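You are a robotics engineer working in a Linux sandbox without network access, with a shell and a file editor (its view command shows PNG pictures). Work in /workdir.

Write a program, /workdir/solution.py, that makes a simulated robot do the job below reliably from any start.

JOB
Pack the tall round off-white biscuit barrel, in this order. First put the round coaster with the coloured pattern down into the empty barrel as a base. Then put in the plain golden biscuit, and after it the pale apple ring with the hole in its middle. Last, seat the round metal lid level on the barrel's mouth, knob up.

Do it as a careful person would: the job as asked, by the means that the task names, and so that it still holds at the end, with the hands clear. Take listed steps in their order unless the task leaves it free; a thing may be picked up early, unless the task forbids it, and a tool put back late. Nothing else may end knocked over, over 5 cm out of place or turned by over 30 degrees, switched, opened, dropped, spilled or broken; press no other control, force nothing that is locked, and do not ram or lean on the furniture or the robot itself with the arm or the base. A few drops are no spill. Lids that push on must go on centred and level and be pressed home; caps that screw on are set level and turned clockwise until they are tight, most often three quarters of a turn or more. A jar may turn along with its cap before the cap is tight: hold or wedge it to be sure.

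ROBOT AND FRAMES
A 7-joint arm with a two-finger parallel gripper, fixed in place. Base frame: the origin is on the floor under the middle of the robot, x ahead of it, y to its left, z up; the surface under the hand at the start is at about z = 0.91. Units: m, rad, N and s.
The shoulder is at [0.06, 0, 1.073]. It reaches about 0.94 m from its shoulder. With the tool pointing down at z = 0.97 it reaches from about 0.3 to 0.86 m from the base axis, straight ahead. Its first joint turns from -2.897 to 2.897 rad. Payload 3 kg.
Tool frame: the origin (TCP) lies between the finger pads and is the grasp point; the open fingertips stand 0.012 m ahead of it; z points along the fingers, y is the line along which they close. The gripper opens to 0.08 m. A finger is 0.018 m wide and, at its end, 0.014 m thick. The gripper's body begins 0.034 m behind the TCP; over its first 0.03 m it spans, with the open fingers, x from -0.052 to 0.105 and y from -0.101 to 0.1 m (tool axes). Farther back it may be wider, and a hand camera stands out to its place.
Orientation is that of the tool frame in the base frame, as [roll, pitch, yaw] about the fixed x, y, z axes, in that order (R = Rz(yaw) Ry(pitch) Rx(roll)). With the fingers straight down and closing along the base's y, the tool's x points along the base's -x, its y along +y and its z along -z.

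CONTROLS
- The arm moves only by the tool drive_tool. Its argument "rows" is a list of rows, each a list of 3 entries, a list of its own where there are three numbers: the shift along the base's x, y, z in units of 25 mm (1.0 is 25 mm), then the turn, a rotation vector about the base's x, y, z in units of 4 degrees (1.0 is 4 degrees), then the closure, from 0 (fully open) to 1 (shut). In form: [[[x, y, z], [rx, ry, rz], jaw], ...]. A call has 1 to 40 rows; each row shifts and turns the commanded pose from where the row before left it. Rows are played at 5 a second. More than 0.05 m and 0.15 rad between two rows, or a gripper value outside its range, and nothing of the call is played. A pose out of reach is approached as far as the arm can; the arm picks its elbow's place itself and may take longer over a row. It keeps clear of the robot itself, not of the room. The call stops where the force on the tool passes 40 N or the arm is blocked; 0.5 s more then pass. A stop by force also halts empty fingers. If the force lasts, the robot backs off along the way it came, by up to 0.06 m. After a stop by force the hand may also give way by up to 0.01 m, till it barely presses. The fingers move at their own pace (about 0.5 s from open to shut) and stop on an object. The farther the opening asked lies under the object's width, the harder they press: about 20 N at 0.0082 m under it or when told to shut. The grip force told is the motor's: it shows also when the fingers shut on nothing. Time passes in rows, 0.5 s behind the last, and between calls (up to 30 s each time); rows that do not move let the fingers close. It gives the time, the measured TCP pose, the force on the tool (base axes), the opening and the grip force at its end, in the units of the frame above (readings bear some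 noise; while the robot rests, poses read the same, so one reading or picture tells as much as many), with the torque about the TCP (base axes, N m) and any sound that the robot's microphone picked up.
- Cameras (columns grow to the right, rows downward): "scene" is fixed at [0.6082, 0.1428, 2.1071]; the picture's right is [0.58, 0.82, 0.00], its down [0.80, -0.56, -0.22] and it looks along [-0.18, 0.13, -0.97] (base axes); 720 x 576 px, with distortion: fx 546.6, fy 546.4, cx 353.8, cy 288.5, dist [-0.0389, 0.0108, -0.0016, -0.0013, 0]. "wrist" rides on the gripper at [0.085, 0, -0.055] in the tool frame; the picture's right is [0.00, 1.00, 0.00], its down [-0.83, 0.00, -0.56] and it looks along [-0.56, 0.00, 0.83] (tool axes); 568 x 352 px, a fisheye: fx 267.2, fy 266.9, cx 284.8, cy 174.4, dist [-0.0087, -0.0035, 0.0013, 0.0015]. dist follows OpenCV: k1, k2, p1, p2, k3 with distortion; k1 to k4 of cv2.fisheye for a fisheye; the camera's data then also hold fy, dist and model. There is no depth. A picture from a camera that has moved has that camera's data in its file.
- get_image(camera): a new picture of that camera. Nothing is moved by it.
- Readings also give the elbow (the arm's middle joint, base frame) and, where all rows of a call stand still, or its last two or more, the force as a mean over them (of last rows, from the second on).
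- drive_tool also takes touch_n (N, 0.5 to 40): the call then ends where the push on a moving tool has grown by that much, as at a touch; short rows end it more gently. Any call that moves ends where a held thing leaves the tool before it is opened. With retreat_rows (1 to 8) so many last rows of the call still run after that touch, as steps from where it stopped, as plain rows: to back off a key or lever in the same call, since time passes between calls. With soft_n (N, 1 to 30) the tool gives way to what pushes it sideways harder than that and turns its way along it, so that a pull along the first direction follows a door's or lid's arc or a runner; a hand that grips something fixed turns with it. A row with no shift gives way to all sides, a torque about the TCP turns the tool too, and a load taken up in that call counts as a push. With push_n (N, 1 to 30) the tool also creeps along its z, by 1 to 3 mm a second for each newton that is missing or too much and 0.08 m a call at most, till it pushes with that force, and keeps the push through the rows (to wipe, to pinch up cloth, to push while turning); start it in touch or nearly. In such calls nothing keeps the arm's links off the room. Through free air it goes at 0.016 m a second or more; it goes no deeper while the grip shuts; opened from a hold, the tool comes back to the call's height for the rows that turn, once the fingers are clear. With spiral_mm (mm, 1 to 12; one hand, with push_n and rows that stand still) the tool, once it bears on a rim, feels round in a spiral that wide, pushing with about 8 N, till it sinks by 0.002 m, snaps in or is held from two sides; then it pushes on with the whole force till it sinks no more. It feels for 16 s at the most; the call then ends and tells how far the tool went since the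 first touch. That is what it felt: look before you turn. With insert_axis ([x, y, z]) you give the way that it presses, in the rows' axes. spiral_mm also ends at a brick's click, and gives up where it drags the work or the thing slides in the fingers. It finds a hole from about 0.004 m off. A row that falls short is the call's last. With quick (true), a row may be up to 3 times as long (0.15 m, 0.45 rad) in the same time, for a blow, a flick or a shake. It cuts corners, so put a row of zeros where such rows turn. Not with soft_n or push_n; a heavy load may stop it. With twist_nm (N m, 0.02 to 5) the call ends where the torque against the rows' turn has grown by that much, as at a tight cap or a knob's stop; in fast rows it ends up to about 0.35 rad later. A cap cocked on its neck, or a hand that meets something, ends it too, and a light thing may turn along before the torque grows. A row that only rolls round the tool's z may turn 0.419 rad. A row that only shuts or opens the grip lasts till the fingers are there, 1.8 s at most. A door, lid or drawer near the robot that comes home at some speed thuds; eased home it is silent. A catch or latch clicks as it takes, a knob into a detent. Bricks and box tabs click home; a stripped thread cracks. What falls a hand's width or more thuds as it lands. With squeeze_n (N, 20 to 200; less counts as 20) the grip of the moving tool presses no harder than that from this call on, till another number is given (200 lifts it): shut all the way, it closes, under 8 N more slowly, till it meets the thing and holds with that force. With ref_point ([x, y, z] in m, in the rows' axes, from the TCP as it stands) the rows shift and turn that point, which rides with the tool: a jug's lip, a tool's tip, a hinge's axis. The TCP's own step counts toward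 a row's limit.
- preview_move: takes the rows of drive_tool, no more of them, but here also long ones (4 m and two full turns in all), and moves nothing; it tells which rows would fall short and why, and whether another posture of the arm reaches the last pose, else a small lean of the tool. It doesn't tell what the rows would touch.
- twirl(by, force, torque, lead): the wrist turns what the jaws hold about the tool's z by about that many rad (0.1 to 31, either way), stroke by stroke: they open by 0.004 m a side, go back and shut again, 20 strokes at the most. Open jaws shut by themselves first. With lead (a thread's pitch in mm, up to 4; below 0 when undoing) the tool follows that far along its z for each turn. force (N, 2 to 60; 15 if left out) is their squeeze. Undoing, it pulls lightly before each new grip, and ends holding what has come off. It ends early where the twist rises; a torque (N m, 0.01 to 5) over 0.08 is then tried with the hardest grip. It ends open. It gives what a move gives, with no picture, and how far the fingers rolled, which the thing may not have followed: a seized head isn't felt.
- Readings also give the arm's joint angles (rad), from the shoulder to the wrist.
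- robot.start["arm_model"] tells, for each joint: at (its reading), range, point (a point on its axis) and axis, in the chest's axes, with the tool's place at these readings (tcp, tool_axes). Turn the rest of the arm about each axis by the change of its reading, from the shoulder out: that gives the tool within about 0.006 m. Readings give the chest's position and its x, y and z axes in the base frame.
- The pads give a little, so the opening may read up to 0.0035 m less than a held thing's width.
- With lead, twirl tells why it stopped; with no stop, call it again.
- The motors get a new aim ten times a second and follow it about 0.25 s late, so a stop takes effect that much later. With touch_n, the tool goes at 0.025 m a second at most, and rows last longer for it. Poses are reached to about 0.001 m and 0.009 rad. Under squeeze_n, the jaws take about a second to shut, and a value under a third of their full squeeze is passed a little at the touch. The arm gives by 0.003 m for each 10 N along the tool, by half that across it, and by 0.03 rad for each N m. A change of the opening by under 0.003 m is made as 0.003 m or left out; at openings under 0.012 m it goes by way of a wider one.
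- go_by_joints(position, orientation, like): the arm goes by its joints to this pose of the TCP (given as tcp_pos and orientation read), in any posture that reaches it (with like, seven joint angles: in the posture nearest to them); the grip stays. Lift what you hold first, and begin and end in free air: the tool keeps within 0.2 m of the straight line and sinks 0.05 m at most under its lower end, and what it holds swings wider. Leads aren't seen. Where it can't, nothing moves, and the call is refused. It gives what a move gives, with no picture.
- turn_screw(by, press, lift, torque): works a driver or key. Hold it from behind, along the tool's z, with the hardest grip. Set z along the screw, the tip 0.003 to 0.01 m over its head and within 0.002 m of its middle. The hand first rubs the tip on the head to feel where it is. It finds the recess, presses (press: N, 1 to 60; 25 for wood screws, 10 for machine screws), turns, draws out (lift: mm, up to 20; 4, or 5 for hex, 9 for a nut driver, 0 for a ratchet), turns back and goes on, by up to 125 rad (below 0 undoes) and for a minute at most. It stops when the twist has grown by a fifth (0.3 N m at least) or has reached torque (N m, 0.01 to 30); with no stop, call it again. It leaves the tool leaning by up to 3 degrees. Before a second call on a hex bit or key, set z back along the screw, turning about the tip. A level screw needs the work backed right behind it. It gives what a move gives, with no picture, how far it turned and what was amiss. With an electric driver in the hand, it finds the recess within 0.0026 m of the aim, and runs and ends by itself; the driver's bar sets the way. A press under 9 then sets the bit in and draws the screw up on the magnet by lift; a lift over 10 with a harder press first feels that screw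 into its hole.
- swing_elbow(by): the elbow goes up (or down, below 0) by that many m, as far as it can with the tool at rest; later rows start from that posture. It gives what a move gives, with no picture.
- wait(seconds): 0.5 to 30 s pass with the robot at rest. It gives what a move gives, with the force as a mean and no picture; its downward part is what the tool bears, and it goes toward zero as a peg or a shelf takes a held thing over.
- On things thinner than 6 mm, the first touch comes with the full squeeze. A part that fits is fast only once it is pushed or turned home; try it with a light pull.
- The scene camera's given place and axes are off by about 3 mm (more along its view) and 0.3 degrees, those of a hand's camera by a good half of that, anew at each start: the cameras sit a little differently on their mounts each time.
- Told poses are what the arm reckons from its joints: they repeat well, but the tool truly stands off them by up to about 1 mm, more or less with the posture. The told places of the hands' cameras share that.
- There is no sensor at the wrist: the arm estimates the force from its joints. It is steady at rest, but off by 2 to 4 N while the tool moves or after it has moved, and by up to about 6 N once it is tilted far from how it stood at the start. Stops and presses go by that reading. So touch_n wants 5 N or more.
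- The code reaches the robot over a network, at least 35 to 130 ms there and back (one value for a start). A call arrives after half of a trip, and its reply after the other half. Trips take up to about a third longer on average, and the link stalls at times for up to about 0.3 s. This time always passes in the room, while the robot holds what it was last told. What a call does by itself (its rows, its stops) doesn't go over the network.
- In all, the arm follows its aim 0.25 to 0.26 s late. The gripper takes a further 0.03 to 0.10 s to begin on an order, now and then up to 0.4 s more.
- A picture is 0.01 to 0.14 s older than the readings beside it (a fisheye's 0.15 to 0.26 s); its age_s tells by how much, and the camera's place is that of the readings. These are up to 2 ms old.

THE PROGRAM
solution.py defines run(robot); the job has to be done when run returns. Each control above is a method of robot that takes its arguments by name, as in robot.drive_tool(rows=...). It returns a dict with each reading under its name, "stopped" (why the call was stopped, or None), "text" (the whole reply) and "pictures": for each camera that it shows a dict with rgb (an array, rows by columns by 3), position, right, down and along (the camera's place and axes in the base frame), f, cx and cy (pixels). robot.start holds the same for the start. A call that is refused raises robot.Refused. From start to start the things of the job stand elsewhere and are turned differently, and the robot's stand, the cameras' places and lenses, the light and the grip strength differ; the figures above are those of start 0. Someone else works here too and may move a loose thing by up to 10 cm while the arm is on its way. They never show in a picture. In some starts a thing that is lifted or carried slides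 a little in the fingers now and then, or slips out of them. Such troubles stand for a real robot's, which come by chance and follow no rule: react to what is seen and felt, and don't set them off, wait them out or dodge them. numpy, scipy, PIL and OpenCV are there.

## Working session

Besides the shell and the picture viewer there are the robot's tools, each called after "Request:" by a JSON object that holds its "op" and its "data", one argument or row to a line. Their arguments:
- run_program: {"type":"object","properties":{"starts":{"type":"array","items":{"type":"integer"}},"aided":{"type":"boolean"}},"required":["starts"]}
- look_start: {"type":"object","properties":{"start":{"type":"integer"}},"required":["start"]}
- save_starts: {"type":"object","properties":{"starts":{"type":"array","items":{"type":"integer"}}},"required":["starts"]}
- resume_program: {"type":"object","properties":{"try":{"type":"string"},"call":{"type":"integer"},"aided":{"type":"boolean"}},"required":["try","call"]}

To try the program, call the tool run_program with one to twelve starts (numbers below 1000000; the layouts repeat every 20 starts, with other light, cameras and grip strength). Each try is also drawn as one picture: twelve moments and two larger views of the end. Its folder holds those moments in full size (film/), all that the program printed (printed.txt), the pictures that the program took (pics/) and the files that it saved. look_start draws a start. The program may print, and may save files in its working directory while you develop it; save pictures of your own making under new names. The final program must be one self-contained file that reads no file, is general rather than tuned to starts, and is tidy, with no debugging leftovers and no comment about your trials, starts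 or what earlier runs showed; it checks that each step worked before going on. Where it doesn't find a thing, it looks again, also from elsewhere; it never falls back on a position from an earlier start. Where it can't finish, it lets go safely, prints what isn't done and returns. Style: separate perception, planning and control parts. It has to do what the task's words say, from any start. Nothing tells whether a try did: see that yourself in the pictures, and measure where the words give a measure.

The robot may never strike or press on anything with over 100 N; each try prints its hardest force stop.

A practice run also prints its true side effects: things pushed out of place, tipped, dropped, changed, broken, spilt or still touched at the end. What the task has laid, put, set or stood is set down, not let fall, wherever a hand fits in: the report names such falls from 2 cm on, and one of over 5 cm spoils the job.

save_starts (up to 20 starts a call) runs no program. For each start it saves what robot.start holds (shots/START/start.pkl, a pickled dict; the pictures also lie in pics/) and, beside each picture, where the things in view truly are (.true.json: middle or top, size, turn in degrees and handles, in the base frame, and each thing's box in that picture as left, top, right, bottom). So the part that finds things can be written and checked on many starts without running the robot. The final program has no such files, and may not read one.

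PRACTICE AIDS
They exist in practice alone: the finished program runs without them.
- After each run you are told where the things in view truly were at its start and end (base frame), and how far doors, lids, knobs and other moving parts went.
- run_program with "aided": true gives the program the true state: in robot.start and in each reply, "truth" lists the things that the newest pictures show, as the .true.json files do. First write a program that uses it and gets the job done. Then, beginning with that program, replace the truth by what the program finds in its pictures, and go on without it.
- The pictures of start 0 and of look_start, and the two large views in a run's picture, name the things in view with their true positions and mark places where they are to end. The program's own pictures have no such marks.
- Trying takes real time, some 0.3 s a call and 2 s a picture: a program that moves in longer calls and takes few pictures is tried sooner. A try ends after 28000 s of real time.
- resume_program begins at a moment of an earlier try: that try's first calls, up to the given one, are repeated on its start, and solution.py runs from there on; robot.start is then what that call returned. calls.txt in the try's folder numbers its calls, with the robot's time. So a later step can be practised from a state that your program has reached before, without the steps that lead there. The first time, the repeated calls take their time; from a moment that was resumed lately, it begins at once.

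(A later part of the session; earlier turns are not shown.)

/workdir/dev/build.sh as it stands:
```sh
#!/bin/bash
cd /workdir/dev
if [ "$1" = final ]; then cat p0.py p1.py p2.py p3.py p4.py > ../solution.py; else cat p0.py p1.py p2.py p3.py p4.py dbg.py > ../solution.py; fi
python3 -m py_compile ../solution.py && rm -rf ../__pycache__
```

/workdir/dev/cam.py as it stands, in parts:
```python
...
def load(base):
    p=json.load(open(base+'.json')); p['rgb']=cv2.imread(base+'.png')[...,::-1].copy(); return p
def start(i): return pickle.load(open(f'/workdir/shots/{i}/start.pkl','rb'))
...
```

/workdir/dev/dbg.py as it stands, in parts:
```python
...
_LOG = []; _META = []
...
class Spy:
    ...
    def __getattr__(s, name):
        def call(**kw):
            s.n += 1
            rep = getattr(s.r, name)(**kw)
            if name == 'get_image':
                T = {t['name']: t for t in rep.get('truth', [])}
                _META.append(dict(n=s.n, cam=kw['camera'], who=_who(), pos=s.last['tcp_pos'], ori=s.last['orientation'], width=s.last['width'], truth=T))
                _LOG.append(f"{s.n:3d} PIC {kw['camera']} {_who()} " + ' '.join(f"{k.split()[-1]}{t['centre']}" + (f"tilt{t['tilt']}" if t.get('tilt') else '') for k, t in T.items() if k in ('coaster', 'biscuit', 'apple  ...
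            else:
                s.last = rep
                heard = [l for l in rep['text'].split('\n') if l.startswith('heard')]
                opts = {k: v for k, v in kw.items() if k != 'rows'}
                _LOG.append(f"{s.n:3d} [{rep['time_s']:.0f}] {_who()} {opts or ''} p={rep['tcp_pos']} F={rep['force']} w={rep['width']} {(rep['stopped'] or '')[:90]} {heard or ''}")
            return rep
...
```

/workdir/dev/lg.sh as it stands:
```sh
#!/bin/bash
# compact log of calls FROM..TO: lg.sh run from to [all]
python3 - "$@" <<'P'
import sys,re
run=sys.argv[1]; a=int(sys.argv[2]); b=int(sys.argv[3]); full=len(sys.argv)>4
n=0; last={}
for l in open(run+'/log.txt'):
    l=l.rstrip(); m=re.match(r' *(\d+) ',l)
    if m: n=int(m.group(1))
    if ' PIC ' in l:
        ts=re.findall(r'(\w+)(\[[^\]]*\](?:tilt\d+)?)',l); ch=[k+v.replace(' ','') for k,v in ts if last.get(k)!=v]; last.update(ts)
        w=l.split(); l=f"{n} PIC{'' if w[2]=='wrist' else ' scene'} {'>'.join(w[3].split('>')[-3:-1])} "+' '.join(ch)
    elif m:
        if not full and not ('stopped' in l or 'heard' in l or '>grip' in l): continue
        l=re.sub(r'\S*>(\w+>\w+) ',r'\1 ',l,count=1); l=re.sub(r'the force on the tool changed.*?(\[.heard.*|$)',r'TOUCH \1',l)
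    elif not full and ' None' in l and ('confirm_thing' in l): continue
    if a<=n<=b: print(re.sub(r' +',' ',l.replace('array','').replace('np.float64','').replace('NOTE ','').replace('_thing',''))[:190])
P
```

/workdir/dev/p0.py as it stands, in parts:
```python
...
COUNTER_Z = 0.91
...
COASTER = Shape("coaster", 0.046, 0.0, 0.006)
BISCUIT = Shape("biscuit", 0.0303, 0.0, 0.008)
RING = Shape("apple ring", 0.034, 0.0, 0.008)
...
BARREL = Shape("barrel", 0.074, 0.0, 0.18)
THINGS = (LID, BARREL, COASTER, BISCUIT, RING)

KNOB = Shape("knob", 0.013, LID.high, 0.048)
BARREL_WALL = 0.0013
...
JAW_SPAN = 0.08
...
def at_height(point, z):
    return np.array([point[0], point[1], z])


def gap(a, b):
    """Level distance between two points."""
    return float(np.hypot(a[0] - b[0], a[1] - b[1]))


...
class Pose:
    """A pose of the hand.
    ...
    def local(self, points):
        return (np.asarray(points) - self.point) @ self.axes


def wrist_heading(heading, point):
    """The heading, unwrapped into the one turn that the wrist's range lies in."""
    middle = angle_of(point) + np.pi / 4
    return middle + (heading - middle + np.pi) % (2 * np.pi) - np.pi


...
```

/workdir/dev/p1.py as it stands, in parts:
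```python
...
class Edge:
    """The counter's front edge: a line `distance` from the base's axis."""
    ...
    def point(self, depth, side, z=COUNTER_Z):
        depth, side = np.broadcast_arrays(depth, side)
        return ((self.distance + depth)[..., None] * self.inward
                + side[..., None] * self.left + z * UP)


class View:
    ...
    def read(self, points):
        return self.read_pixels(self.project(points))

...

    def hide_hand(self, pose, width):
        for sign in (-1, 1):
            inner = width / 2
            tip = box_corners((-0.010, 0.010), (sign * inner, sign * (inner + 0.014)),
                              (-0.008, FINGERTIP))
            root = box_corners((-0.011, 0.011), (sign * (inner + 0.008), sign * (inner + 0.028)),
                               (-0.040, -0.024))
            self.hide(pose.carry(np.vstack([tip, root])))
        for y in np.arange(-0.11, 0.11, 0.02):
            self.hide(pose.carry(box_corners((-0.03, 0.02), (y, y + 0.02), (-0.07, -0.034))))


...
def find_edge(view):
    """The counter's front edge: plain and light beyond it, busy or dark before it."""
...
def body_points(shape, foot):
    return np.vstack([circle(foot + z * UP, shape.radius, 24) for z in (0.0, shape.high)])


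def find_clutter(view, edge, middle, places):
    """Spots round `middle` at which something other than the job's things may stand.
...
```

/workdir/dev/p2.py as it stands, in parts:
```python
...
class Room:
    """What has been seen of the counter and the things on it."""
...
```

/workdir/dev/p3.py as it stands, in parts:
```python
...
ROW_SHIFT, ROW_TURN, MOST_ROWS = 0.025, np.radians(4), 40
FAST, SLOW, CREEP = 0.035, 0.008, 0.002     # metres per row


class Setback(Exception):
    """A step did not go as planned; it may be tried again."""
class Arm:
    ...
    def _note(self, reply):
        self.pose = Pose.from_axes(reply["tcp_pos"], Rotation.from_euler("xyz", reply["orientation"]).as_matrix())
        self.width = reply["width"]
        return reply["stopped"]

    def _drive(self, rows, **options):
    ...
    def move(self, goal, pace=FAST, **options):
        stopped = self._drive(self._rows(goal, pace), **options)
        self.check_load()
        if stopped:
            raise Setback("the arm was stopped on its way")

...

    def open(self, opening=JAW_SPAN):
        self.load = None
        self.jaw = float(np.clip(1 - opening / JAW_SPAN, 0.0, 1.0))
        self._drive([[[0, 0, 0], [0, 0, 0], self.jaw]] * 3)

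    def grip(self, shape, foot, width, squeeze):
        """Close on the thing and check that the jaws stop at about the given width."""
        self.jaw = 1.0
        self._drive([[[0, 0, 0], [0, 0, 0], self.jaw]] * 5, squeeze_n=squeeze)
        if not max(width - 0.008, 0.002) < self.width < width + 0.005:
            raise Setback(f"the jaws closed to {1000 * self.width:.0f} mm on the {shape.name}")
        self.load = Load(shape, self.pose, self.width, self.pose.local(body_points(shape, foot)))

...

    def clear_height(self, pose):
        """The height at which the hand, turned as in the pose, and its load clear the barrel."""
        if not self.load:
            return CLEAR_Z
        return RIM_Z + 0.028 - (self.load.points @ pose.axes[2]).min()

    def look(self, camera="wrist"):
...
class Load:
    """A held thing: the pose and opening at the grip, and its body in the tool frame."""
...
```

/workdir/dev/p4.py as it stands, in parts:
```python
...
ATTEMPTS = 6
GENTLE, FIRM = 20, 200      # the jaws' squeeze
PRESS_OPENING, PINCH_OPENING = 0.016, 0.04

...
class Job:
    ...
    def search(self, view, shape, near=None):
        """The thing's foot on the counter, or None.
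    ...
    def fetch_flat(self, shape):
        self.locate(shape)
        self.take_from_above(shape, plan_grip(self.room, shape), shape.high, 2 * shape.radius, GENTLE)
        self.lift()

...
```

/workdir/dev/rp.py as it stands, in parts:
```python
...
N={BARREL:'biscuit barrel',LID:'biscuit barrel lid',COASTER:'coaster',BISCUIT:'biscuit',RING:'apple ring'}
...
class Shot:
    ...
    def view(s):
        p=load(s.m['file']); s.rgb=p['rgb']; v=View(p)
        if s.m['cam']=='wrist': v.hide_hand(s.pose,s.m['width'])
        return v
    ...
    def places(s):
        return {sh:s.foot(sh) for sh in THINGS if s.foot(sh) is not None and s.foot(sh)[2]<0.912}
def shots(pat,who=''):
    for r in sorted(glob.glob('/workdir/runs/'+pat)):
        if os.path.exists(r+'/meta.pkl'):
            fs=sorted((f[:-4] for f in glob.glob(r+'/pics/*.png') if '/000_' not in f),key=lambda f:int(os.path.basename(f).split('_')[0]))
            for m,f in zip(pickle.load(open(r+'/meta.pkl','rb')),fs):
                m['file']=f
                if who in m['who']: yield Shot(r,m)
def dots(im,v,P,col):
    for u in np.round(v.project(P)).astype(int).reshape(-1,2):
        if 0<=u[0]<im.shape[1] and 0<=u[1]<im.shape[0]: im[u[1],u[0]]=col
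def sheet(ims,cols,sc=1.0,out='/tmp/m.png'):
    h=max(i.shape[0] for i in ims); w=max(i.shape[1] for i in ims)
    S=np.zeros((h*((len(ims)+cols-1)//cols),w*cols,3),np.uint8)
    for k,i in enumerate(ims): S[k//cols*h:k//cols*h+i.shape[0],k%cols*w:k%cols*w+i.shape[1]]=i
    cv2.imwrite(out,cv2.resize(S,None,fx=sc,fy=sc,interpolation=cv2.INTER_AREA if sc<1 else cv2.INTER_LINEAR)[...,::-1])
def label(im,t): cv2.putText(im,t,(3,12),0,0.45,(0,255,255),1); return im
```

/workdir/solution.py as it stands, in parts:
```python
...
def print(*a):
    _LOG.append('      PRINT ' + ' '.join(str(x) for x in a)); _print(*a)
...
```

View /tmp/m.png

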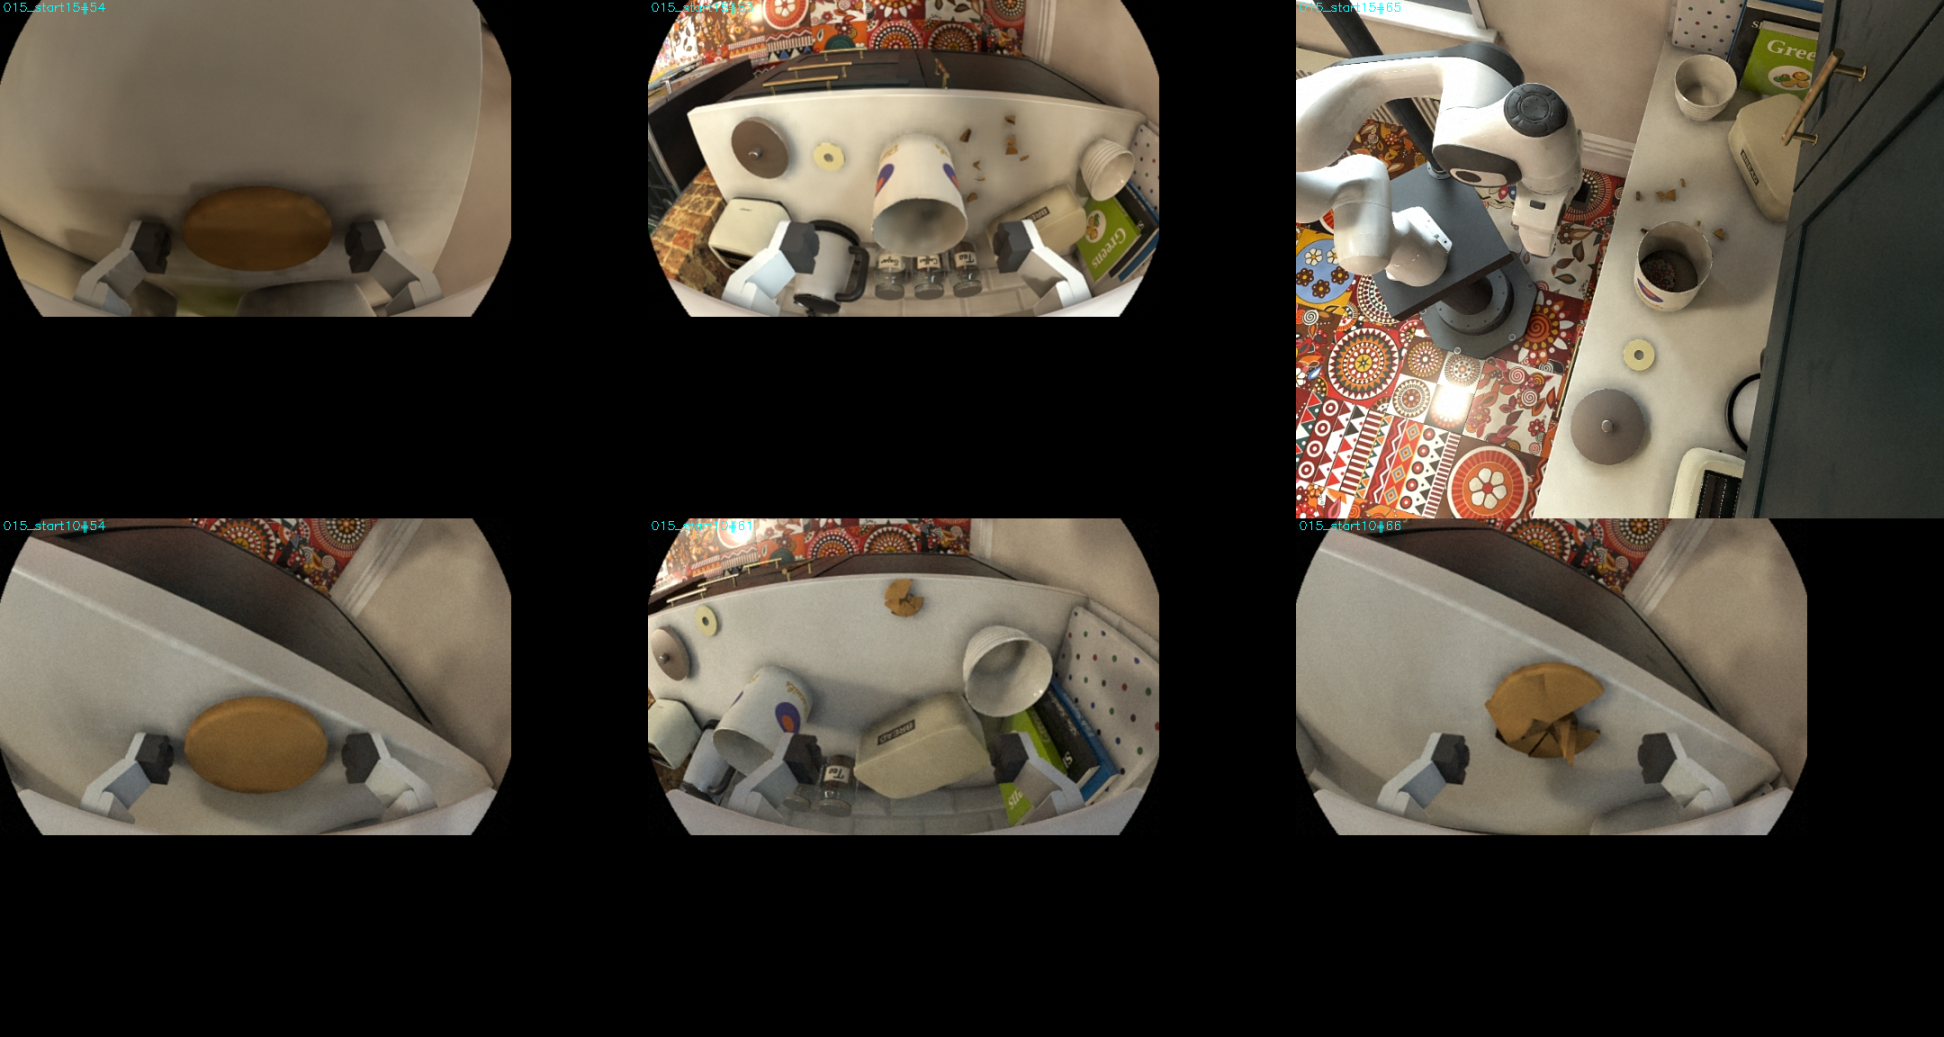

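```bash
cd /workdir/dev && cat > x1.py <<'E'

def run(robot):
    def jaw(o,n=3,**k):
        r=robot.drive_tool(rows=[[[0,0,0],[0,0,0],1-o/0.08]]*n,**k)
        print('ask %.4f'%o,'w',r['width'],'f',r['gripper_force'],r['time_s'],r['stopped'],[l for l in r['text'].split('\n') if l.startswith('heard')]); return r
    jaw(0.067,squeeze_n=20)
    for o in (0.063,0.0625,0.062,0.0615,0.061,0.0605,0.06,0.059,0.057,0.054,0.05,0.0):
        r=jaw(o)
        if r['width']<0.055: break
        jaw(0.067)
E
cat p0.py p1.py p2.py p3.py x1.py > ../solution.py
```

```text
(no output)
```

Request:
{"op": "resume_program", "data": {
  "try": "runs/015_start10",
  "call": 55,
  "aided": true
}}

```text
start 10: the program ran to its end; ended at 135 s after 25 calls; force stops 0; side effects: none; picture: runs/016_start10/film.png
truly, at the start (base frame, m): coaster middle [0.333, 0.443, 0.913], turned 59.0 degrees; biscuit barrel middle [0.492, 0.515, 1.0], turned -118.0 degrees; biscuit middle [0.161, 0.564, 0.914], turned 139.0 degrees; apple ring middle [0.459, 0.278, 0.914], turned -2.0 degrees; biscuit barrel lid middle [0.638, 0.191, 0.934], turned -116.0 degrees
truly, at the end (base frame, m): coaster middle [0.475, 0.5, 0.917], turned 97.0 degrees; biscuit barrel middle [0.492, 0.515, 1.0], turned -118.0 degrees; biscuit middle [0.161, 0.565, 0.914], turned 139.0 degrees; apple ring middle [0.459, 0.278, 0.914], turned -2.0 degrees; biscuit barrel lid middle [0.638, 0.191, 0.934], turned -116.0 degrees; bowl middle [0.113, 0.75, 0.958], turned 45.0 degrees; bread tin middle [0.361, 0.813, 0.957], turned -10.0 degrees; bread tin lid middle [0.361, 0.813, 1.007], turned -10.0 degrees; spotted tray middle [0.031, 0.902, 1.055], turned 45.0 degrees; cookery book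 middle [0.147, 0.935, 1.032], turned 45.0 degrees; cookery book middle [0.198, 0.948, 1.02], turned 45.0 degrees; cookery book middle [0.124, 0.95, 1.045], turned 45.0 degrees; corner cupboard door middle [0.138, 0.582, 0.511], turned to 0.0 degrees (shut 0.0, open 82.0)
truly, parts that move: kettle lid turns from 0 (shut) to 82 (open) degrees: -0 at the start, -0 to -0 on the way, -0 at the end; kettle switch turns from 0 (shut) to 14 (open) degrees: 0 at the start, 0 to 0 on the way, 0 at the end; top alcove drawer slides from 0 (shut) to 400 (open) mm: 0 at the start, 0 to 0 on the way, 0 at the end; corner cupboard door turns from 0 (shut) to 82 (open) degrees: 0 at the start, 0 to 0 on the way, 0 at the end
ask 0.0670 w 0.0666 f 0.1 101.3 None []
ask 0.0630 w 0.0627 f 0.0 102.5 None []
ask 0.0670 w 0.0666 f 0.0 103.9 None []
ask 0.0625 w 0.0627 f 0.0 105.3 None []
ask 0.0670 w 0.0666 f 0.0 106.7 None []
ask 0.0620 w 0.0616 f 0.1 108.1 None []
ask 0.0670 w 0.0666 f 0.1 109.5 None []
ask 0.0615 w 0.0616 f 0.1 111.0 None []
ask 0.0670 w 0.0666 f 0.1 112.4 None []
ask 0.0610 w 0.0613 f 1.7 113.6 None []
ask 0.0670 w 0.0672 f 0.0 114.8 None []
ask 0.0605 w 0.0622 f 0.0 116.0 None []
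ask 0.0670 w 0.0672 f 0.0 117.4 None []
ask 0.0600 w 0.0608 f 6.0 119.3 None []
ask 0.0670 w 0.0669 f 0.0 120.7 None []
ask 0.0590 w 0.0608 f 6.9 122.1 None []
ask 0.0670 w 0.0666 f 0.0 123.5 None []
ask 0.0570 w 0.0605 f 16.7 125.0 None []
ask 0.0670 w 0.0675 f 0.1 126.4 None []
ask 0.0540 w 0.0605 f 17.3 127.8 None []
ask 0.0670 w 0.0675 f 0.0 129.2 None []
ask 0.0500 w 0.0605 f 17.5 130.8 None []
ask 0.0670 w 0.0675 f 0.1 132.2 None []
ask 0.0000 w 0.0605 f 17.4 133.8 None []
ask 0.0670 w 0.0675 f 0.0 135.2 None []
```

```bash
cd /workdir/dev && python3 - <<'E'
def sub(s,a,b,n=1):
    assert a in s,a
    return s.replace(a,b,n)
s=open('p3.py').read()
s=sub(s,'''FAST, SLOW, CREEP = 0.035, 0.008, 0.002     # metres per row
''','''FAST, SLOW, CREEP = 0.035, 0.008, 0.002     # metres per row
LEAST_SQUEEZE, FULL_SQUEEZE = 20, 200
LIGHT_HOLD = 4.0                            # newtons, for food
''')
s=sub(s,'''        self.width = reply["width"]
''','''        self.width, self.squeeze = reply["width"], reply["gripper_force"]
''')
a=s.index('    def open'); b=s.index('    def clear_height')
s=s[:a]+'''    def _set_jaws(self, opening, **options):
        self.jaw = float(np.clip(1 - opening / JAW_SPAN, 0.0, 1.0))
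        self._drive([[[0, 0, 0], [0, 0, 0], self.jaw]] * (3 if opening else 5), **options)

    def open(self, opening=JAW_SPAN):
        self.load = None
        self._set_jaws(opening)

    def grip(self, shape, foot, width):
        """Close on the thing and check that the jaws stop at about the given width.

        Food is closed on in small steps, and only until it is lightly held.
        """
        if shape in FOOD:
            for opening in width + np.arange(0.007, -0.01, -0.0031):
                self._set_jaws(opening, squeeze_n=LEAST_SQUEEZE)
                if self.squeeze > LIGHT_HOLD:
                    break
        else:
            self._set_jaws(0.0, squeeze_n=FULL_SQUEEZE)
        if self.squeeze < LIGHT_HOLD or not max(width - 0.008, 0.002) < self.width < width + 0.005:
            raise Setback(f"the jaws did not get hold of the {shape.name}")
        self.load = Load(shape, self.pose, self.width, self.pose.local(body_points(shape, foot)))

    def check_load(self):
        if self.load and (self.width < 0.5 * self.load.width or self.squeeze < 0.25 * LIGHT_HOLD):
            name = self.load.shape.name
            self.open()
            raise Setback(f"the {name} slipped out of the fingers")

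'''+s[b:]
open('p3.py','w').write(s)
s=open('p0.py').read()
s=sub(s,"COASTER, BISCUIT, RING)\n","COASTER, BISCUIT, RING)\nFOOD = (BISCUIT, RING)\n")
open('p0.py','w').write(s)
s=open('p4.py').read()
s=sub(s,"GENTLE, FIRM = 20, 200      # the jaws' squeeze\n","")
s=s.replace(", width, squeeze)",", width)").replace(", FIRM)",")").replace(", GENTLE)",")")
open('p4.py','w').write(s)
s=open('dbg.py').read()
s=sub(s,"w={rep['width']} ","w={rep['width']} g={rep['gripper_force']} ")
open('dbg.py','w').write(s)
E
cat > x2.py <<'E'

def run(robot):
    import pickle
    spy=Spy(robot); job=Job(spy); arm=job.arm
    job.room=Room(Edge(np.pi/4,0.53)); T={t['name']:t for t in robot.start['truth']} 
    v=arm.look('scene'); job.room.edge=find_edge(v)
    for sh in THINGS:
        f=job.search(v,sh)
        if f is not None: job.room.places[sh]=f
    job.room.places[BISCUIT]=at_height(arm.pose.point,COUNTER_Z)
    e=job.room.edge
    try:
        for h in (0.13,0.15,0.17,0.18,0.19,0.20,0.21,0.23,0.26):
            job.fetch_flat(BISCUIT)
            p=Pose(e.point(0.13,0.29,0.9235+h),wrist_heading(e.angle,arm.pose.point),np.zeros(3))
            arm.move(p); g=arm.squeeze
            arm.open(arm.width+0.008); print(h,'grip',g,_LOG[-1][-60:])
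            if 'crash' in _LOG[-1]: break
            job.room.places[BISCUIT]=at_height(p.point,COUNTER_Z)
    except Setback as s: print(s)
    open('log.txt', 'w').write('\n'.join(_LOG) + '\n')
E
cat p0.py p1.py p2.py p3.py p4.py dbg.py x2.py > ../solution.py
```

```text
(no output)
```

Request:
{"op": "resume_program", "data": {
  "try": "runs/015_start15",
  "call": 51,
  "aided": true
}}

```text
start 15: the program ran to its end; ended at 354 s after 184 calls; force stops 0; side effects: none; picture: runs/017_start15/film.png
truly, at the start (base frame, m): coaster middle [0.291, 0.654, 0.913], turned -133.0 degrees; biscuit barrel middle [0.465, 0.498, 1.0], turned 135.0 degrees; biscuit middle [0.184, 0.707, 0.914], turned 161.0 degrees; apple ring middle [0.58, 0.355, 0.914], turned 33.0 degrees; biscuit barrel lid middle [0.673, 0.221, 0.934], turned 152.0 degrees
truly, at the end (base frame, m): coaster middle [0.449, 0.481, 0.917], turned -99.0 degrees; biscuit barrel middle [0.465, 0.498, 1.0], turned 135.0 degrees; biscuit middle [0.259, 0.671, 0.914], turned -96.0 degrees; apple ring middle [0.58, 0.355, 0.914], turned 33.0 degrees; biscuit barrel lid middle [0.673, 0.221, 0.934], turned 152.0 degrees; bread tin lid middle [0.361, 0.884, 1.007], turned -10.0 degrees; bowl middle [0.113, 0.82, 0.958], turned 45.0 degrees; bread tin middle [0.361, 0.884, 0.957], turned -10.0 degrees; cookery book middle [0.147, 1.006, 1.032], turned 45.0 degrees; lid middle [0.587, 0.827, 1.054], turned -45.0 degrees; cookery book middle [0.198, 1.018, 1.02], turned 45.0 degrees; spotted tray middle [0.031, 0.973, 1.055], turned 45.0 degrees; cookery book middle [0.124, 1.021, 1.045], turned 45.0 degrees; screw-top storage jar middle [0.587, 0.827, 0.984], turned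 -45.0 degrees; lid middle [0.661, 0.753, 1.054], turned -45.0 degrees
truly, parts that move: kettle lid turns from 0 (shut) to 82 (open) degrees: -0 at the start, -0 to -0 on the way, -0 at the end; kettle switch turns from 0 (shut) to 14 (open) degrees: 0 at the start, 0 to 0 on the way, 0 at the end; corner cupboard door turns from 0 (shut) to 82 (open) degrees: 0 at the start, 0 to 0 on the way, 0 at the end; top alcove drawer slides from 0 (shut) to 400 (open) mm: 0 at the start, 0 to 0 on the way, 0 at the end
0.13 grip 8.8  1.0537] F=[-2.0, 0.7, -0.4] w=0.0688 g=0.1  ['heard: thud']
0.15 grip 7.1  1.0738] F=[-1.3, -0.2, 0.7] w=0.0686 g=0.1  ['heard: thud']
0.17 grip 7.2  1.0938] F=[-0.5, -0.1, 0.3] w=0.0689 g=0.0  ['heard: thud']
0.18 grip 7.3 , 1.1035] F=[-0.5, 0.4, 0.4] w=0.0689 g=0.0  ['heard: thud']
0.19 grip 7.6 , 1.1135] F=[-1.4, 0.1, 0.3] w=0.0686 g=0.0  ['heard: thud']
0.2 grip 8.7 , 1.1232] F=[-1.7, 0.6, 0.8] w=0.0689 g=0.1  ['heard: thud']
0.21 grip 9.0  1.1331] F=[-1.3, 0.5, -0.1] w=0.0689 g=0.1  ['heard: thud']
0.23 grip 6.7 , 1.1538] F=[-2.4, 1.0, 0.5] w=0.0686 g=0.1  ['heard: thud']
0.26 grip 9.2 , 1.184] F=[-1.2, 0.4, -0.2] w=0.0689 g=0.1  ['heard: thud']
```

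```bash
cd /workdir/dev && sed -e 's/for h in (0.13.*/for h,l in ((0.13,0.25),(0.13,0.6),(0.2,0.25),(0.2,0.5),(0.2,0.9),(0.26,0.5),(0.3,0.),(0.35,0.)):/' -e 's/,np.zeros(3))$/,l*e.inward)/' -e "s/print(h,'grip'/print(h,l,'grip'/" x2.py > x3.py; cat p0.py p1.py p2.py p3.py p4.py dbg.py x3.py > ../solution.py
```

```text
(no output)
```

Request:
{"op": "resume_program", "data": {
  "try": "runs/015_start15",
  "call": 51,
  "aided": true
}}

```text
start 15: the program ran to its end; ended at 337 s after 163 calls; force stops 0; side effects: biscuit was dropped, not set down; picture: runs/018_start15/film.png
truly, at the start (base frame, m): coaster middle [0.291, 0.654, 0.913], turned -133.0 degrees; biscuit barrel middle [0.465, 0.498, 1.0], turned 135.0 degrees; biscuit middle [0.184, 0.707, 0.914], turned 161.0 degrees; apple ring middle [0.58, 0.355, 0.914], turned 33.0 degrees; biscuit barrel lid middle [0.673, 0.221, 0.934], turned 152.0 degrees
truly, at the end (base frame, m): coaster middle [0.449, 0.481, 0.917], turned -99.0 degrees; biscuit barrel middle [0.465, 0.498, 1.0], turned 135.0 degrees; biscuit middle [0.259, 0.671, 0.914], turned -91.0 degrees; apple ring middle [0.58, 0.355, 0.914], turned 33.0 degrees; biscuit barrel lid middle [0.673, 0.221, 0.934], turned 152.0 degrees; bread tin lid middle [0.361, 0.884, 1.007], turned -10.0 degrees; bowl middle [0.113, 0.82, 0.958], turned 45.0 degrees; bread tin middle [0.361, 0.884, 0.957], turned -10.0 degrees; lid middle [0.587, 0.827, 1.054], turned -45.0 degrees; cookery book middle [0.147, 1.006, 1.032], turned 45.0 degrees; cookery book middle [0.198, 1.018, 1.02], turned 45.0 degrees; spotted tray middle [0.031, 0.973, 1.055], turned 45.0 degrees; cookery book middle [0.124, 1.021, 1.045],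 turned 45.0 degrees
truly, parts that move: corner cupboard door turns from 0 (shut) to 82 (open) degrees: 0 at the start, 0 to 0 on the way, 0 at the end
0.13 0.25 grip 8.8 , 1.054] F=[-1.3, 1.5, -0.1] w=0.0688 g=0.1  ['heard: thud']
0.13 0.6 grip 7.3 0.2579, 0.6707, 1.0536] F=[-1.3, 1.2, -0.2] w=0.0688 g=0.1  
0.2 0.25 grip 9.2 , 1.1231] F=[-2.0, 0.4, 0.6] w=0.0689 g=0.1  ['heard: thud']
0.2 0.5 grip 6.1 0.2574, 0.6707, 1.1237] F=[-0.6, 1.3, -0.8] w=0.0686 g=0.1  
0.2 0.9 grip 6.2  1.1242] F=[-0.9, 1.4, -1.6] w=0.0688 g=0.1  ['heard: thud']
0.26 0.5 grip 8.7 2, 1.1839] F=[-1.0, 1.1, 0.0] w=0.069 g=0.0  ['heard: thud']
0.3 0.0 grip 6.9 , 1.2231] F=[-1.2, 0.0, 0.7] w=0.0686 g=0.0  ['heard: thud']
0.35 0.0 grip 7.7 , 1.2438] F=[-0.8, 0.3, 0.6] w=0.0688 g=0.0  ['heard: thud']
```

```bash
cd /workdir/dev && bash build.sh
```

```text
(no output)
```

Request:
{"op": "run_program", "data": {
  "starts": [10,15,13,18,17,8,9,14],
  "aided": true
}}

```text
start 10: the program ran to its end; ended at 219 s after 134 calls; force stops 0; side effects: none; picture: runs/019_start10/film.png
truly, at the start (base frame, m): coaster middle [0.333, 0.443, 0.913], turned 59.0 degrees; biscuit barrel middle [0.492, 0.515, 1.0], turned -118.0 degrees; biscuit middle [0.161, 0.564, 0.914], turned 139.0 degrees; apple ring middle [0.459, 0.278, 0.914], turned -2.0 degrees; biscuit barrel lid middle [0.638, 0.191, 0.934], turned -116.0 degrees
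truly, at the end (base frame, m): biscuit barrel middle [0.493, 0.515, 1.0], turned -118.0 degrees; biscuit barrel lid middle [0.494, 0.514, 1.106], turned -145.0 degrees
truly, parts that move: kettle lid turns from 0 (shut) to 82 (open) degrees: -0 at the start, -0 to -0 on the way, -0 at the end; kettle switch turns from 0 (shut) to 14 (open) degrees: 0 at the start, 0 to 0 on the way, 0 at the end; top alcove drawer slides from 0 (shut) to 400 (open) mm: 0 at the start, 0 to 0 on the way, 0 at the end; corner cupboard door turns from 0 (shut) to 82 (open) degrees: 0 at the start, 0 to 0 on the way, 0 at the end; middle alcove drawer slides from 0 (shut) to 400 (open) mm: 0 at the start, 0 to 0 on the way, 0 at the end; toaster lever slides from 0 (shut) to 70 (open) mm: -0 at the start, -0 to -0 on the way, -0 at the end
The barrel is packed and closed.

start 15: the program ran to its end; ended at 216 s after 141 calls; force stops 0; side effects: none; picture: runs/019_start15/film.png
truly, at the start (base frame, m): coaster middle [0.291, 0.654, 0.913], turned -133.0 degrees; biscuit barrel middle [0.465, 0.498, 1.0], turned 135.0 degrees; biscuit middle [0.184, 0.707, 0.914], turned 161.0 degrees; apple ring middle [0.58, 0.355, 0.914], turned 33.0 degrees; biscuit barrel lid middle [0.673, 0.221, 0.934], turned 152.0 degrees
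truly, at the end (base frame, m): biscuit barrel middle [0.465, 0.497, 1.0], turned 135.0 degrees; biscuit barrel lid middle [0.465, 0.497, 1.106], turned -179.0 degrees
truly, parts that move: kettle lid turns from 0 (shut) to 82 (open) degrees: -0 at the start, -0 to -0 on the way, -0 at the end; kettle switch turns from 0 (shut) to 14 (open) degrees: 0 at the start, 0 to 0 on the way, 0 at the end; corner cupboard door turns from 0 (shut) to 82 (open) degrees: 0 at the start, 0 to 0 on the way, 0 at the end; top alcove drawer slides from 0 (shut) to 400 (open) mm: 0 at the start, 0 to 0 on the way, 0 at the end; toaster lever slides from 0 (shut) to 70 (open) mm: -0 at the start, -0 to -0 on the way, -0 at the end; middle alcove drawer slides from 0 (shut) to 400 (open) mm: 0 at the start, 0 to 0 on the way, 0 at the end
The barrel is packed and closed.

start 13: the program ran to its end; ended at 221 s after 143 calls; force stops 0; side effects: none; picture: runs/019_start13/film.png
truly, at the start (base frame, m): coaster middle [0.595, 0.228, 0.913], turned 10.0 degrees; biscuit barrel middle [0.716, 0.048, 1.0], turned -135.0 degrees; biscuit middle [0.579, 0.374, 0.914], turned -4.0 degrees; apple ring middle [0.734, -0.139, 0.914], turned 106.0 degrees; biscuit barrel lid middle [0.681, -0.294, 0.934], turned -170.0 degrees
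truly, at the end (base frame, m): biscuit barrel middle [0.716, 0.048, 1.0], turned -135.0 degrees; biscuit barrel lid middle [0.716, 0.047, 1.106], turned -143.0 degrees
truly, parts that move: kettle lid turns from 0 (shut) to 82 (open) degrees: -0 at the start, -0 to -0 on the way, -0 at the end; corner cupboard door turns from 0 (shut) to 82 (open) degrees: 0 at the start, 0 to 0 on the way, 0 at the end; kettle switch turns from 0 (shut) to 14 (open) degrees: 0 at the start, 0 to 0 on the way, 0 at the end; top alcove drawer slides from 0 (shut) to 400 (open) mm: 0 at the start, 0 to 0 on the way, 0 at the end; toaster lever slides from 0 (shut) to 70 (open) mm: -0 at the start, -0 to -0 on the way, -0 at the end; middle alcove drawer slides from 0 (shut) to 400 (open) mm: 0 at the start, 0 to 0 on the way, 0 at the end
The barrel is packed and closed.

start 18: the program ran to its end; ended at 234 s after 140 calls; force stops 0; side effects: none; picture: runs/019_start18/film.png
truly, at the start (base frame, m): coaster middle [0.218, 0.561, 0.913], turned -145.0 degrees; biscuit barrel middle [0.402, 0.511, 1.0], turned -117.0 degrees; biscuit middle [0.169, 0.66, 0.914], turned -38.0 degrees; apple ring middle [0.556, 0.432, 0.914], turned -166.0 degrees; biscuit barrel lid middle [0.651, 0.181, 0.934], turned 44.0 degrees
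truly, at the end (base frame, m): biscuit barrel middle [0.403, 0.512, 1.0], turned -117.0 degrees; biscuit barrel lid middle [0.403, 0.511, 1.106], turned 9.0 degrees
truly, parts that move: kettle lid turns from 0 (shut) to 82 (open) degrees: -0 at the start, -0 to -0 on the way, -0 at the end; corner cupboard door turns from 0 (shut) to 82 (open) degrees: 0 at the start, 0 to 0 on the way, 0 at the end; kettle switch turns from 0 (shut) to 14 (open) degrees: 0 at the start, 0 to 0 on the way, 0 at the end; top alcove drawer slides from 0 (shut) to 400 (open) mm: 0 at the start, 0 to 0 on the way, 0 at the end; toaster lever slides from 0 (shut) to 70 (open) mm: -0 at the start, -0 to -0 on the way, -0 at the end; middle alcove drawer slides from 0 (shut) to 400 (open) mm: 0 at the start, 0 to 0 on the way, 0 at the end
Setback: the biscuit is no longer where it was.
The barrel is packed and closed.

start 17: the program ran to its end; ended at 183 s after 96 calls; force stops 0; side effects: none; picture: runs/019_start17/film.png
truly, at the start (base frame, m): coaster middle [0.331, 0.679, 0.913], turned -125.0 degrees; biscuit barrel middle [0.451, 0.555, 1.0], turned -115.0 degrees; biscuit middle [0.244, 0.75, 0.914], turned -66.0 degrees; apple ring middle [0.596, 0.371, 0.914], turned -57.0 degrees; biscuit barrel lid middle [0.715, 0.288, 0.934], turned -39.0 degrees
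truly, at the end (base frame, m): coaster middle [0.434, 0.541, 0.917], turned -92.0 degrees; biscuit barrel middle [0.451, 0.555, 1.0], turned -115.0 degrees; biscuit middle [0.239, 0.807, 0.914], turned -66.0 degrees; apple ring middle [0.596, 0.371, 0.914], turned -57.0 degrees; biscuit barrel lid middle [0.715, 0.288, 0.934], turned -39.0 degrees; bowl middle [0.148, 0.861, 0.958], turned 46.0 degrees; spotted tray middle [0.067, 1.008, 1.055], turned 45.0 degrees; cookery book middle [0.183, 1.041, 1.032], turned 45.0 degrees; bread tin lid middle [0.397, 0.921, 1.007], turned -10.0 degrees
truly, parts that move: kettle lid turns from 0 (shut) to 82 (open) degrees: -0 at the start, -0 to -0 on the way, -0 at the end; corner cupboard door turns from 0 (shut) to 82 (open) degrees: 0 at the start, 0 to 0 on the way, 0 at the end; kettle switch turns from 0 (shut) to 14 (open) degrees: 0 at the start, 0 to 0 on the way, 0 at the end; top alcove drawer slides from 0 (shut) to 400 (open) mm: 0 at the start, 0 to 0 on the way, 0 at the end
Setback: the biscuit is no longer where it was.
Setback: the arm was stopped on its way.
Setback: the arm was stopped on its way.
Setback: the arm was stopped on its way.
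Setback: the arm was stopped on its way.
Setback: the arm was stopped on its way.
Not done: put in the biscuit; put in the apple ring; seat the lid.

start 8: the program ran to its end; ended at 228 s after 143 calls; force stops 0; side effects: none; picture: runs/019_start8/film.png
truly, at the start (base frame, m): coaster middle [0.371, 0.45, 0.913], turned 111.0 degrees; biscuit barrel middle [0.498, 0.58, 1.0], turned 149.0 degrees; biscuit middle [0.292, 0.542, 0.914], turned -107.0 degrees; apple ring middle [0.534, 0.363, 0.914], turned 69.0 degrees; biscuit barrel lid middle [0.718, 0.192, 0.934], turned -50.0 degrees
truly, at the end (base frame, m): biscuit barrel middle [0.498, 0.58, 1.0], turned 148.0 degrees; biscuit barrel lid middle [0.499, 0.579, 1.106], turned -86.0 degrees
truly, parts that move: kettle lid turns from 0 (shut) to 82 (open) degrees: -0 at the start, -0 to -0 on the way, -0 at the end; kettle switch turns from 0 (shut) to 14 (open) degrees: 0 at the start, 0 to 0 on the way, 0 at the end; top alcove drawer slides from 0 (shut) to 400 (open) mm: 0 at the start, 0 to 0 on the way, 0 at the end; toaster lever slides from 0 (shut) to 70 (open) mm: -0 at the start, -0 to -0 on the way, -0 at the end; toaster cancel button slides from 0 (shut) to 2 (open) mm: -0 at the start, -0 to -0 on the way, -0 at the end
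Setback: the coaster is no longer where it was.
The barrel is packed and closed.

start 9: the program ran to its end; ended at 217 s after 133 calls; force stops 0; side effects: none; picture: runs/019_start9/film.png
truly, at the start (base frame, m): coaster middle [0.257, 0.598, 0.913], turned -63.0 degrees; biscuit barrel middle [0.44, 0.54, 1.0], turned -130.0 degrees; biscuit middle [0.11, 0.637, 0.914], turned 143.0 degrees; apple ring middle [0.559, 0.414, 0.914], turned -18.0 degrees; biscuit barrel lid middle [0.629, 0.203, 0.934], turned 162.0 degrees
truly, at the end (base frame, m): biscuit barrel middle [0.44, 0.541, 1.0], turned -130.0 degrees; biscuit barrel lid middle [0.439, 0.541, 1.106], turned -166.0 degrees
truly, parts that move: kettle lid turns from 0 (shut) to 82 (open) degrees: -0 at the start, -0 to -0 on the way, -0 at the end; kettle switch turns from 0 (shut) to 14 (open) degrees: 0 at the start, 0 to 0 on the way, 0 at the end; corner cupboard door turns from 0 (shut) to 82 (open) degrees: 0 at the start, 0 to 0 on the way, 0 at the end; top alcove drawer slides from 0 (shut) to 400 (open) mm: 0 at the start, 0 to 0 on the way, 0 at the end; toaster lever slides from 0 (shut) to 70 (open) mm: -0 at the start, -0 to -0 on the way, -0 at the end
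The barrel is packed and closed.

start 14: the program ran to its end; ended at 242 s after 153 calls; force stops 0; side effects: none; picture: runs/019_start14/film.png
truly, at the start (base frame, m): coaster middle [0.593, 0.195, 0.913], turned 28.0 degrees; biscuit barrel middle [0.745, -0.029, 1.0], turned -117.0 degrees; biscuit middle [0.591, 0.027, 0.914], turned 165.0 degrees; apple ring middle [0.604, -0.226, 0.914], turned -12.0 degrees; biscuit barrel lid middle [0.659, -0.532, 0.934], turned 47.0 degrees
truly, at the end (base frame, m): biscuit barrel middle [0.743, 0.027, 1.0], turned -118.0 degrees; biscuit barrel lid middle [0.743, 0.027, 1.106], turned 100.0 degrees
truly, parts that move: kettle lid turns from 0 (shut) to 82 (open) degrees: -0 at the start, -0 to -0 on the way, -0 at the end; corner cupboard door turns from 0 (shut) to 82 (open) degrees: 0 at the start, 0 to 0 on the way, 0 at the end; kettle switch turns from 0 (shut) to 14 (open) degrees: 0 at the start, 0 to 0 on the way, 0 at the end; top alcove drawer slides from 0 (shut) to 400 (open) mm: 0 at the start, 0 to 0 on the way, 0 at the end; toaster lever slides from 0 (shut) to 70 (open) mm: -0 at the start, -0 to -0 on the way, -0 at the end; middle alcove drawer slides from 0 (shut) to 400 (open) mm: 0 at the start, 0 to 0 on the way, 0 at the end
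Setback: the apple ring slipped out of the fingers.
The barrel is packed and closed.
```

```bash
cd /workdir; cat > dev/sm.py <<'E'
exec(open('/workdir/dev/rp.py').read())
import re
for r in sorted(glob.glob('/workdir/runs/'+sys.argv[1])):
    L=open(r+'/log.txt').read(); M=pickle.load(open(r+'/meta.pkl','rb')); last={}
    for m in M:
        if 'read_floor' in m['who'] or 'close_barrel' in m['who']: last.update(m['truth'])
    b=last.get(N[BARREL]); o=[]
    for sh in (COASTER,BISCUIT,RING):
        t=last.get(N[sh])
        if t and b: o.append('%s r%2.0f z%.0f t%d'%(sh.name[:3],1000*gap(t['centre'],b['centre']),1000*(t['centre'][2]-.91),t['tilt']))
    g=re.findall(r'>grip>_set_jaws.* g=([\d.]+)',L); g=[x for x in g if float(x)>3]
    print(os.path.basename(r),' | '.join(o),'seats',L.count("seat_lid>feel {'touch_n': 6}"),'drags',L.count('push_n'),'grips',' '.join(g),'chg',' '.join(re.findall(r'changed_area (\S{1,6})',L)),'setbacks',L.count('Setback'))
E
cd dev; python3 sm.py '019*'; cd ..; bash dev/lg.sh runs/019_start17 44 72 | cut -c1-200; cd dev; cat > t5.py <<'E'
exec(open('rp.py').read())
ims=[]
for spec in sys.argv[1:]:
  pat,_,w=spec.partition(':')
  for s in shots(pat,'overlook'):
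    if w and str(s.n) not in w.split(','): continue
    v=s.view(); im=s.rgb.copy(); P=s.places()
    sh=min(P,key=lambda k:gap(P[k],s.pose.point))
    c=find_clutter(v,s.edge,P[sh],P)
    dots(im,v,np.c_[c,np.full(len(c),COUNTER_Z+0.03)],(255,0,0))
    ims.append(label(im,s.tag))
sheet(ims[:9],3)
E
python3 t5.py 019_start17
```

```text
019_start10 coa r23 z7 t0 | bis r 1 z14 t0 | app r 1 z22 t0 seats 1 drags 1 grips 34.8 11.7 9.6 35.0 chg 0.0041 0.0036 0.0043 setbacks 0
019_start13 coa r22 z7 t0 | bis r 0 z14 t0 | app r 2 z22 t0 seats 3 drags 1 grips 40.8 17.0 6.5 41.1 chg 0.0048 0.0038 0.0044 setbacks 0
019_start14 coa r21 z7 t0 | bis r 1 z14 t0 | app r 4 z22 t0 seats 1 drags 1 grips 42.3 13.0 5.1 7.5 41.8 chg 0.0047 0.0038 0.0050 setbacks 1
019_start15 coa r23 z7 t0 | bis r 1 z14 t0 | app r 1 z22 t0 seats 2 drags 1 grips 21.9 8.6 5.0 22.1 chg 0.0050 0.0042 0.0045 setbacks 0
019_start17 coa r22 z7 t0 | bis r284 z4 t0 | app r234 z4 t0 seats 0 drags 1 grips 26.3 chg 0.0048 setbacks 6
019_start18 coa r23 z7 t0 | bis r 2 z14 t0 | app r 1 z22 t0 seats 1 drags 1 grips 27.1 8.0 5.0 27.2 chg 0.0049 0.0039 0.0044 setbacks 1
019_start8 coa r22 z7 t0 | bis r 2 z14 t0 | app r 6 z22 t0 seats 1 drags 1 grips 23.2 10.3 7.0 23.2 chg 0.0047 0.004 0.0045 setbacks 1
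019_start9 coa r23 z7 t0 | bis r 1 z14 t0 | app r 2 z22 t0 seats 1 drags 1 grips 30.9 13.3 8.2 30.8 chg 0.0047 0.0039 0.0045 setbacks 0
45 PIC locate>overlook 
 confirm lid [0.7132 0.292 0.91 ]
 confirm apple ring [0.5951 0.3755 0.91 ]
 confirm barrel [0.4536 0.5574 0.91 ]
 find biscuit [0.244 0.7533 0.91 ]
 plan_grip Pose(point=([0.244 , 0.7533, 0.9232]), heading=(1.7812093818399881), lean=([-0.0313, 0.1467, 0. ]))
51 PIC touch_down>recheck biscuit[0.239,0.807,0.914]
 PRINT Setback: the biscuit is no longer where it was.
55 PIC locate>overlook 
 confirm lid [0.7125 0.2908 0.91 ]
 confirm apple ring [0.5951 0.3748 0.91 ]
 confirm barrel [0.4528 0.557 0.91 ]
 find biscuit [0.2384 0.8105 0.91 ]
 plan_grip Pose(point=([0.2384, 0.8105, 0.9239]), heading=(1.284693818932104), lean=([0.0706, 0.2398, 0. ]))
 59 [112] descend>move {'touch_n': 8} p=[0.235, 0.7972, 1.021] F=[3.1, 0.5, 2.6] w=0.0797 g=0.0 stopped in row 12: TOUCH 
 PRINT Setback: the arm was stopped on its way.
63 PIC locate>overlook 
 confirm lid [0.7133 0.2897 0.91 ]
 confirm apple ring [0.5954 0.3733 0.91 ]
 confirm barrel [0.4528 0.5566 0.91 ]
 find biscuit [0.2394 0.8107 0.91 ]
 plan_grip Pose(point=([0.2394, 0.8107, 0.9241]), heading=(2.156282830578108), lean=([-0.1658, 0.25 , 0. ]))
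 67 [132] descend>move {'touch_n': 8} p=[0.2374, 0.8036, 0.9788] F=[1.2, -1.2, 1.2] w=0.0798 g=0.0 stopped in row 18: TOUCH 
 PRINT Setback: the arm was stopped on its way.
71 PIC locate>overlook 
 confirm lid [0.7136 0.2912 0.91 ]
 confirm apple ring [0.5967 0.3747 0.91 ]
 confirm barrel [0.4525 0.5572 0.91 ]
 find biscuit [0.2397 0.8119 0.91 ]
 plan_grip Pose(point=([0.2397, 0.8119, 0.9239]), heading=(1.8073180754710325), lean=([-0.0586, 0.243 , 0. ]))
```

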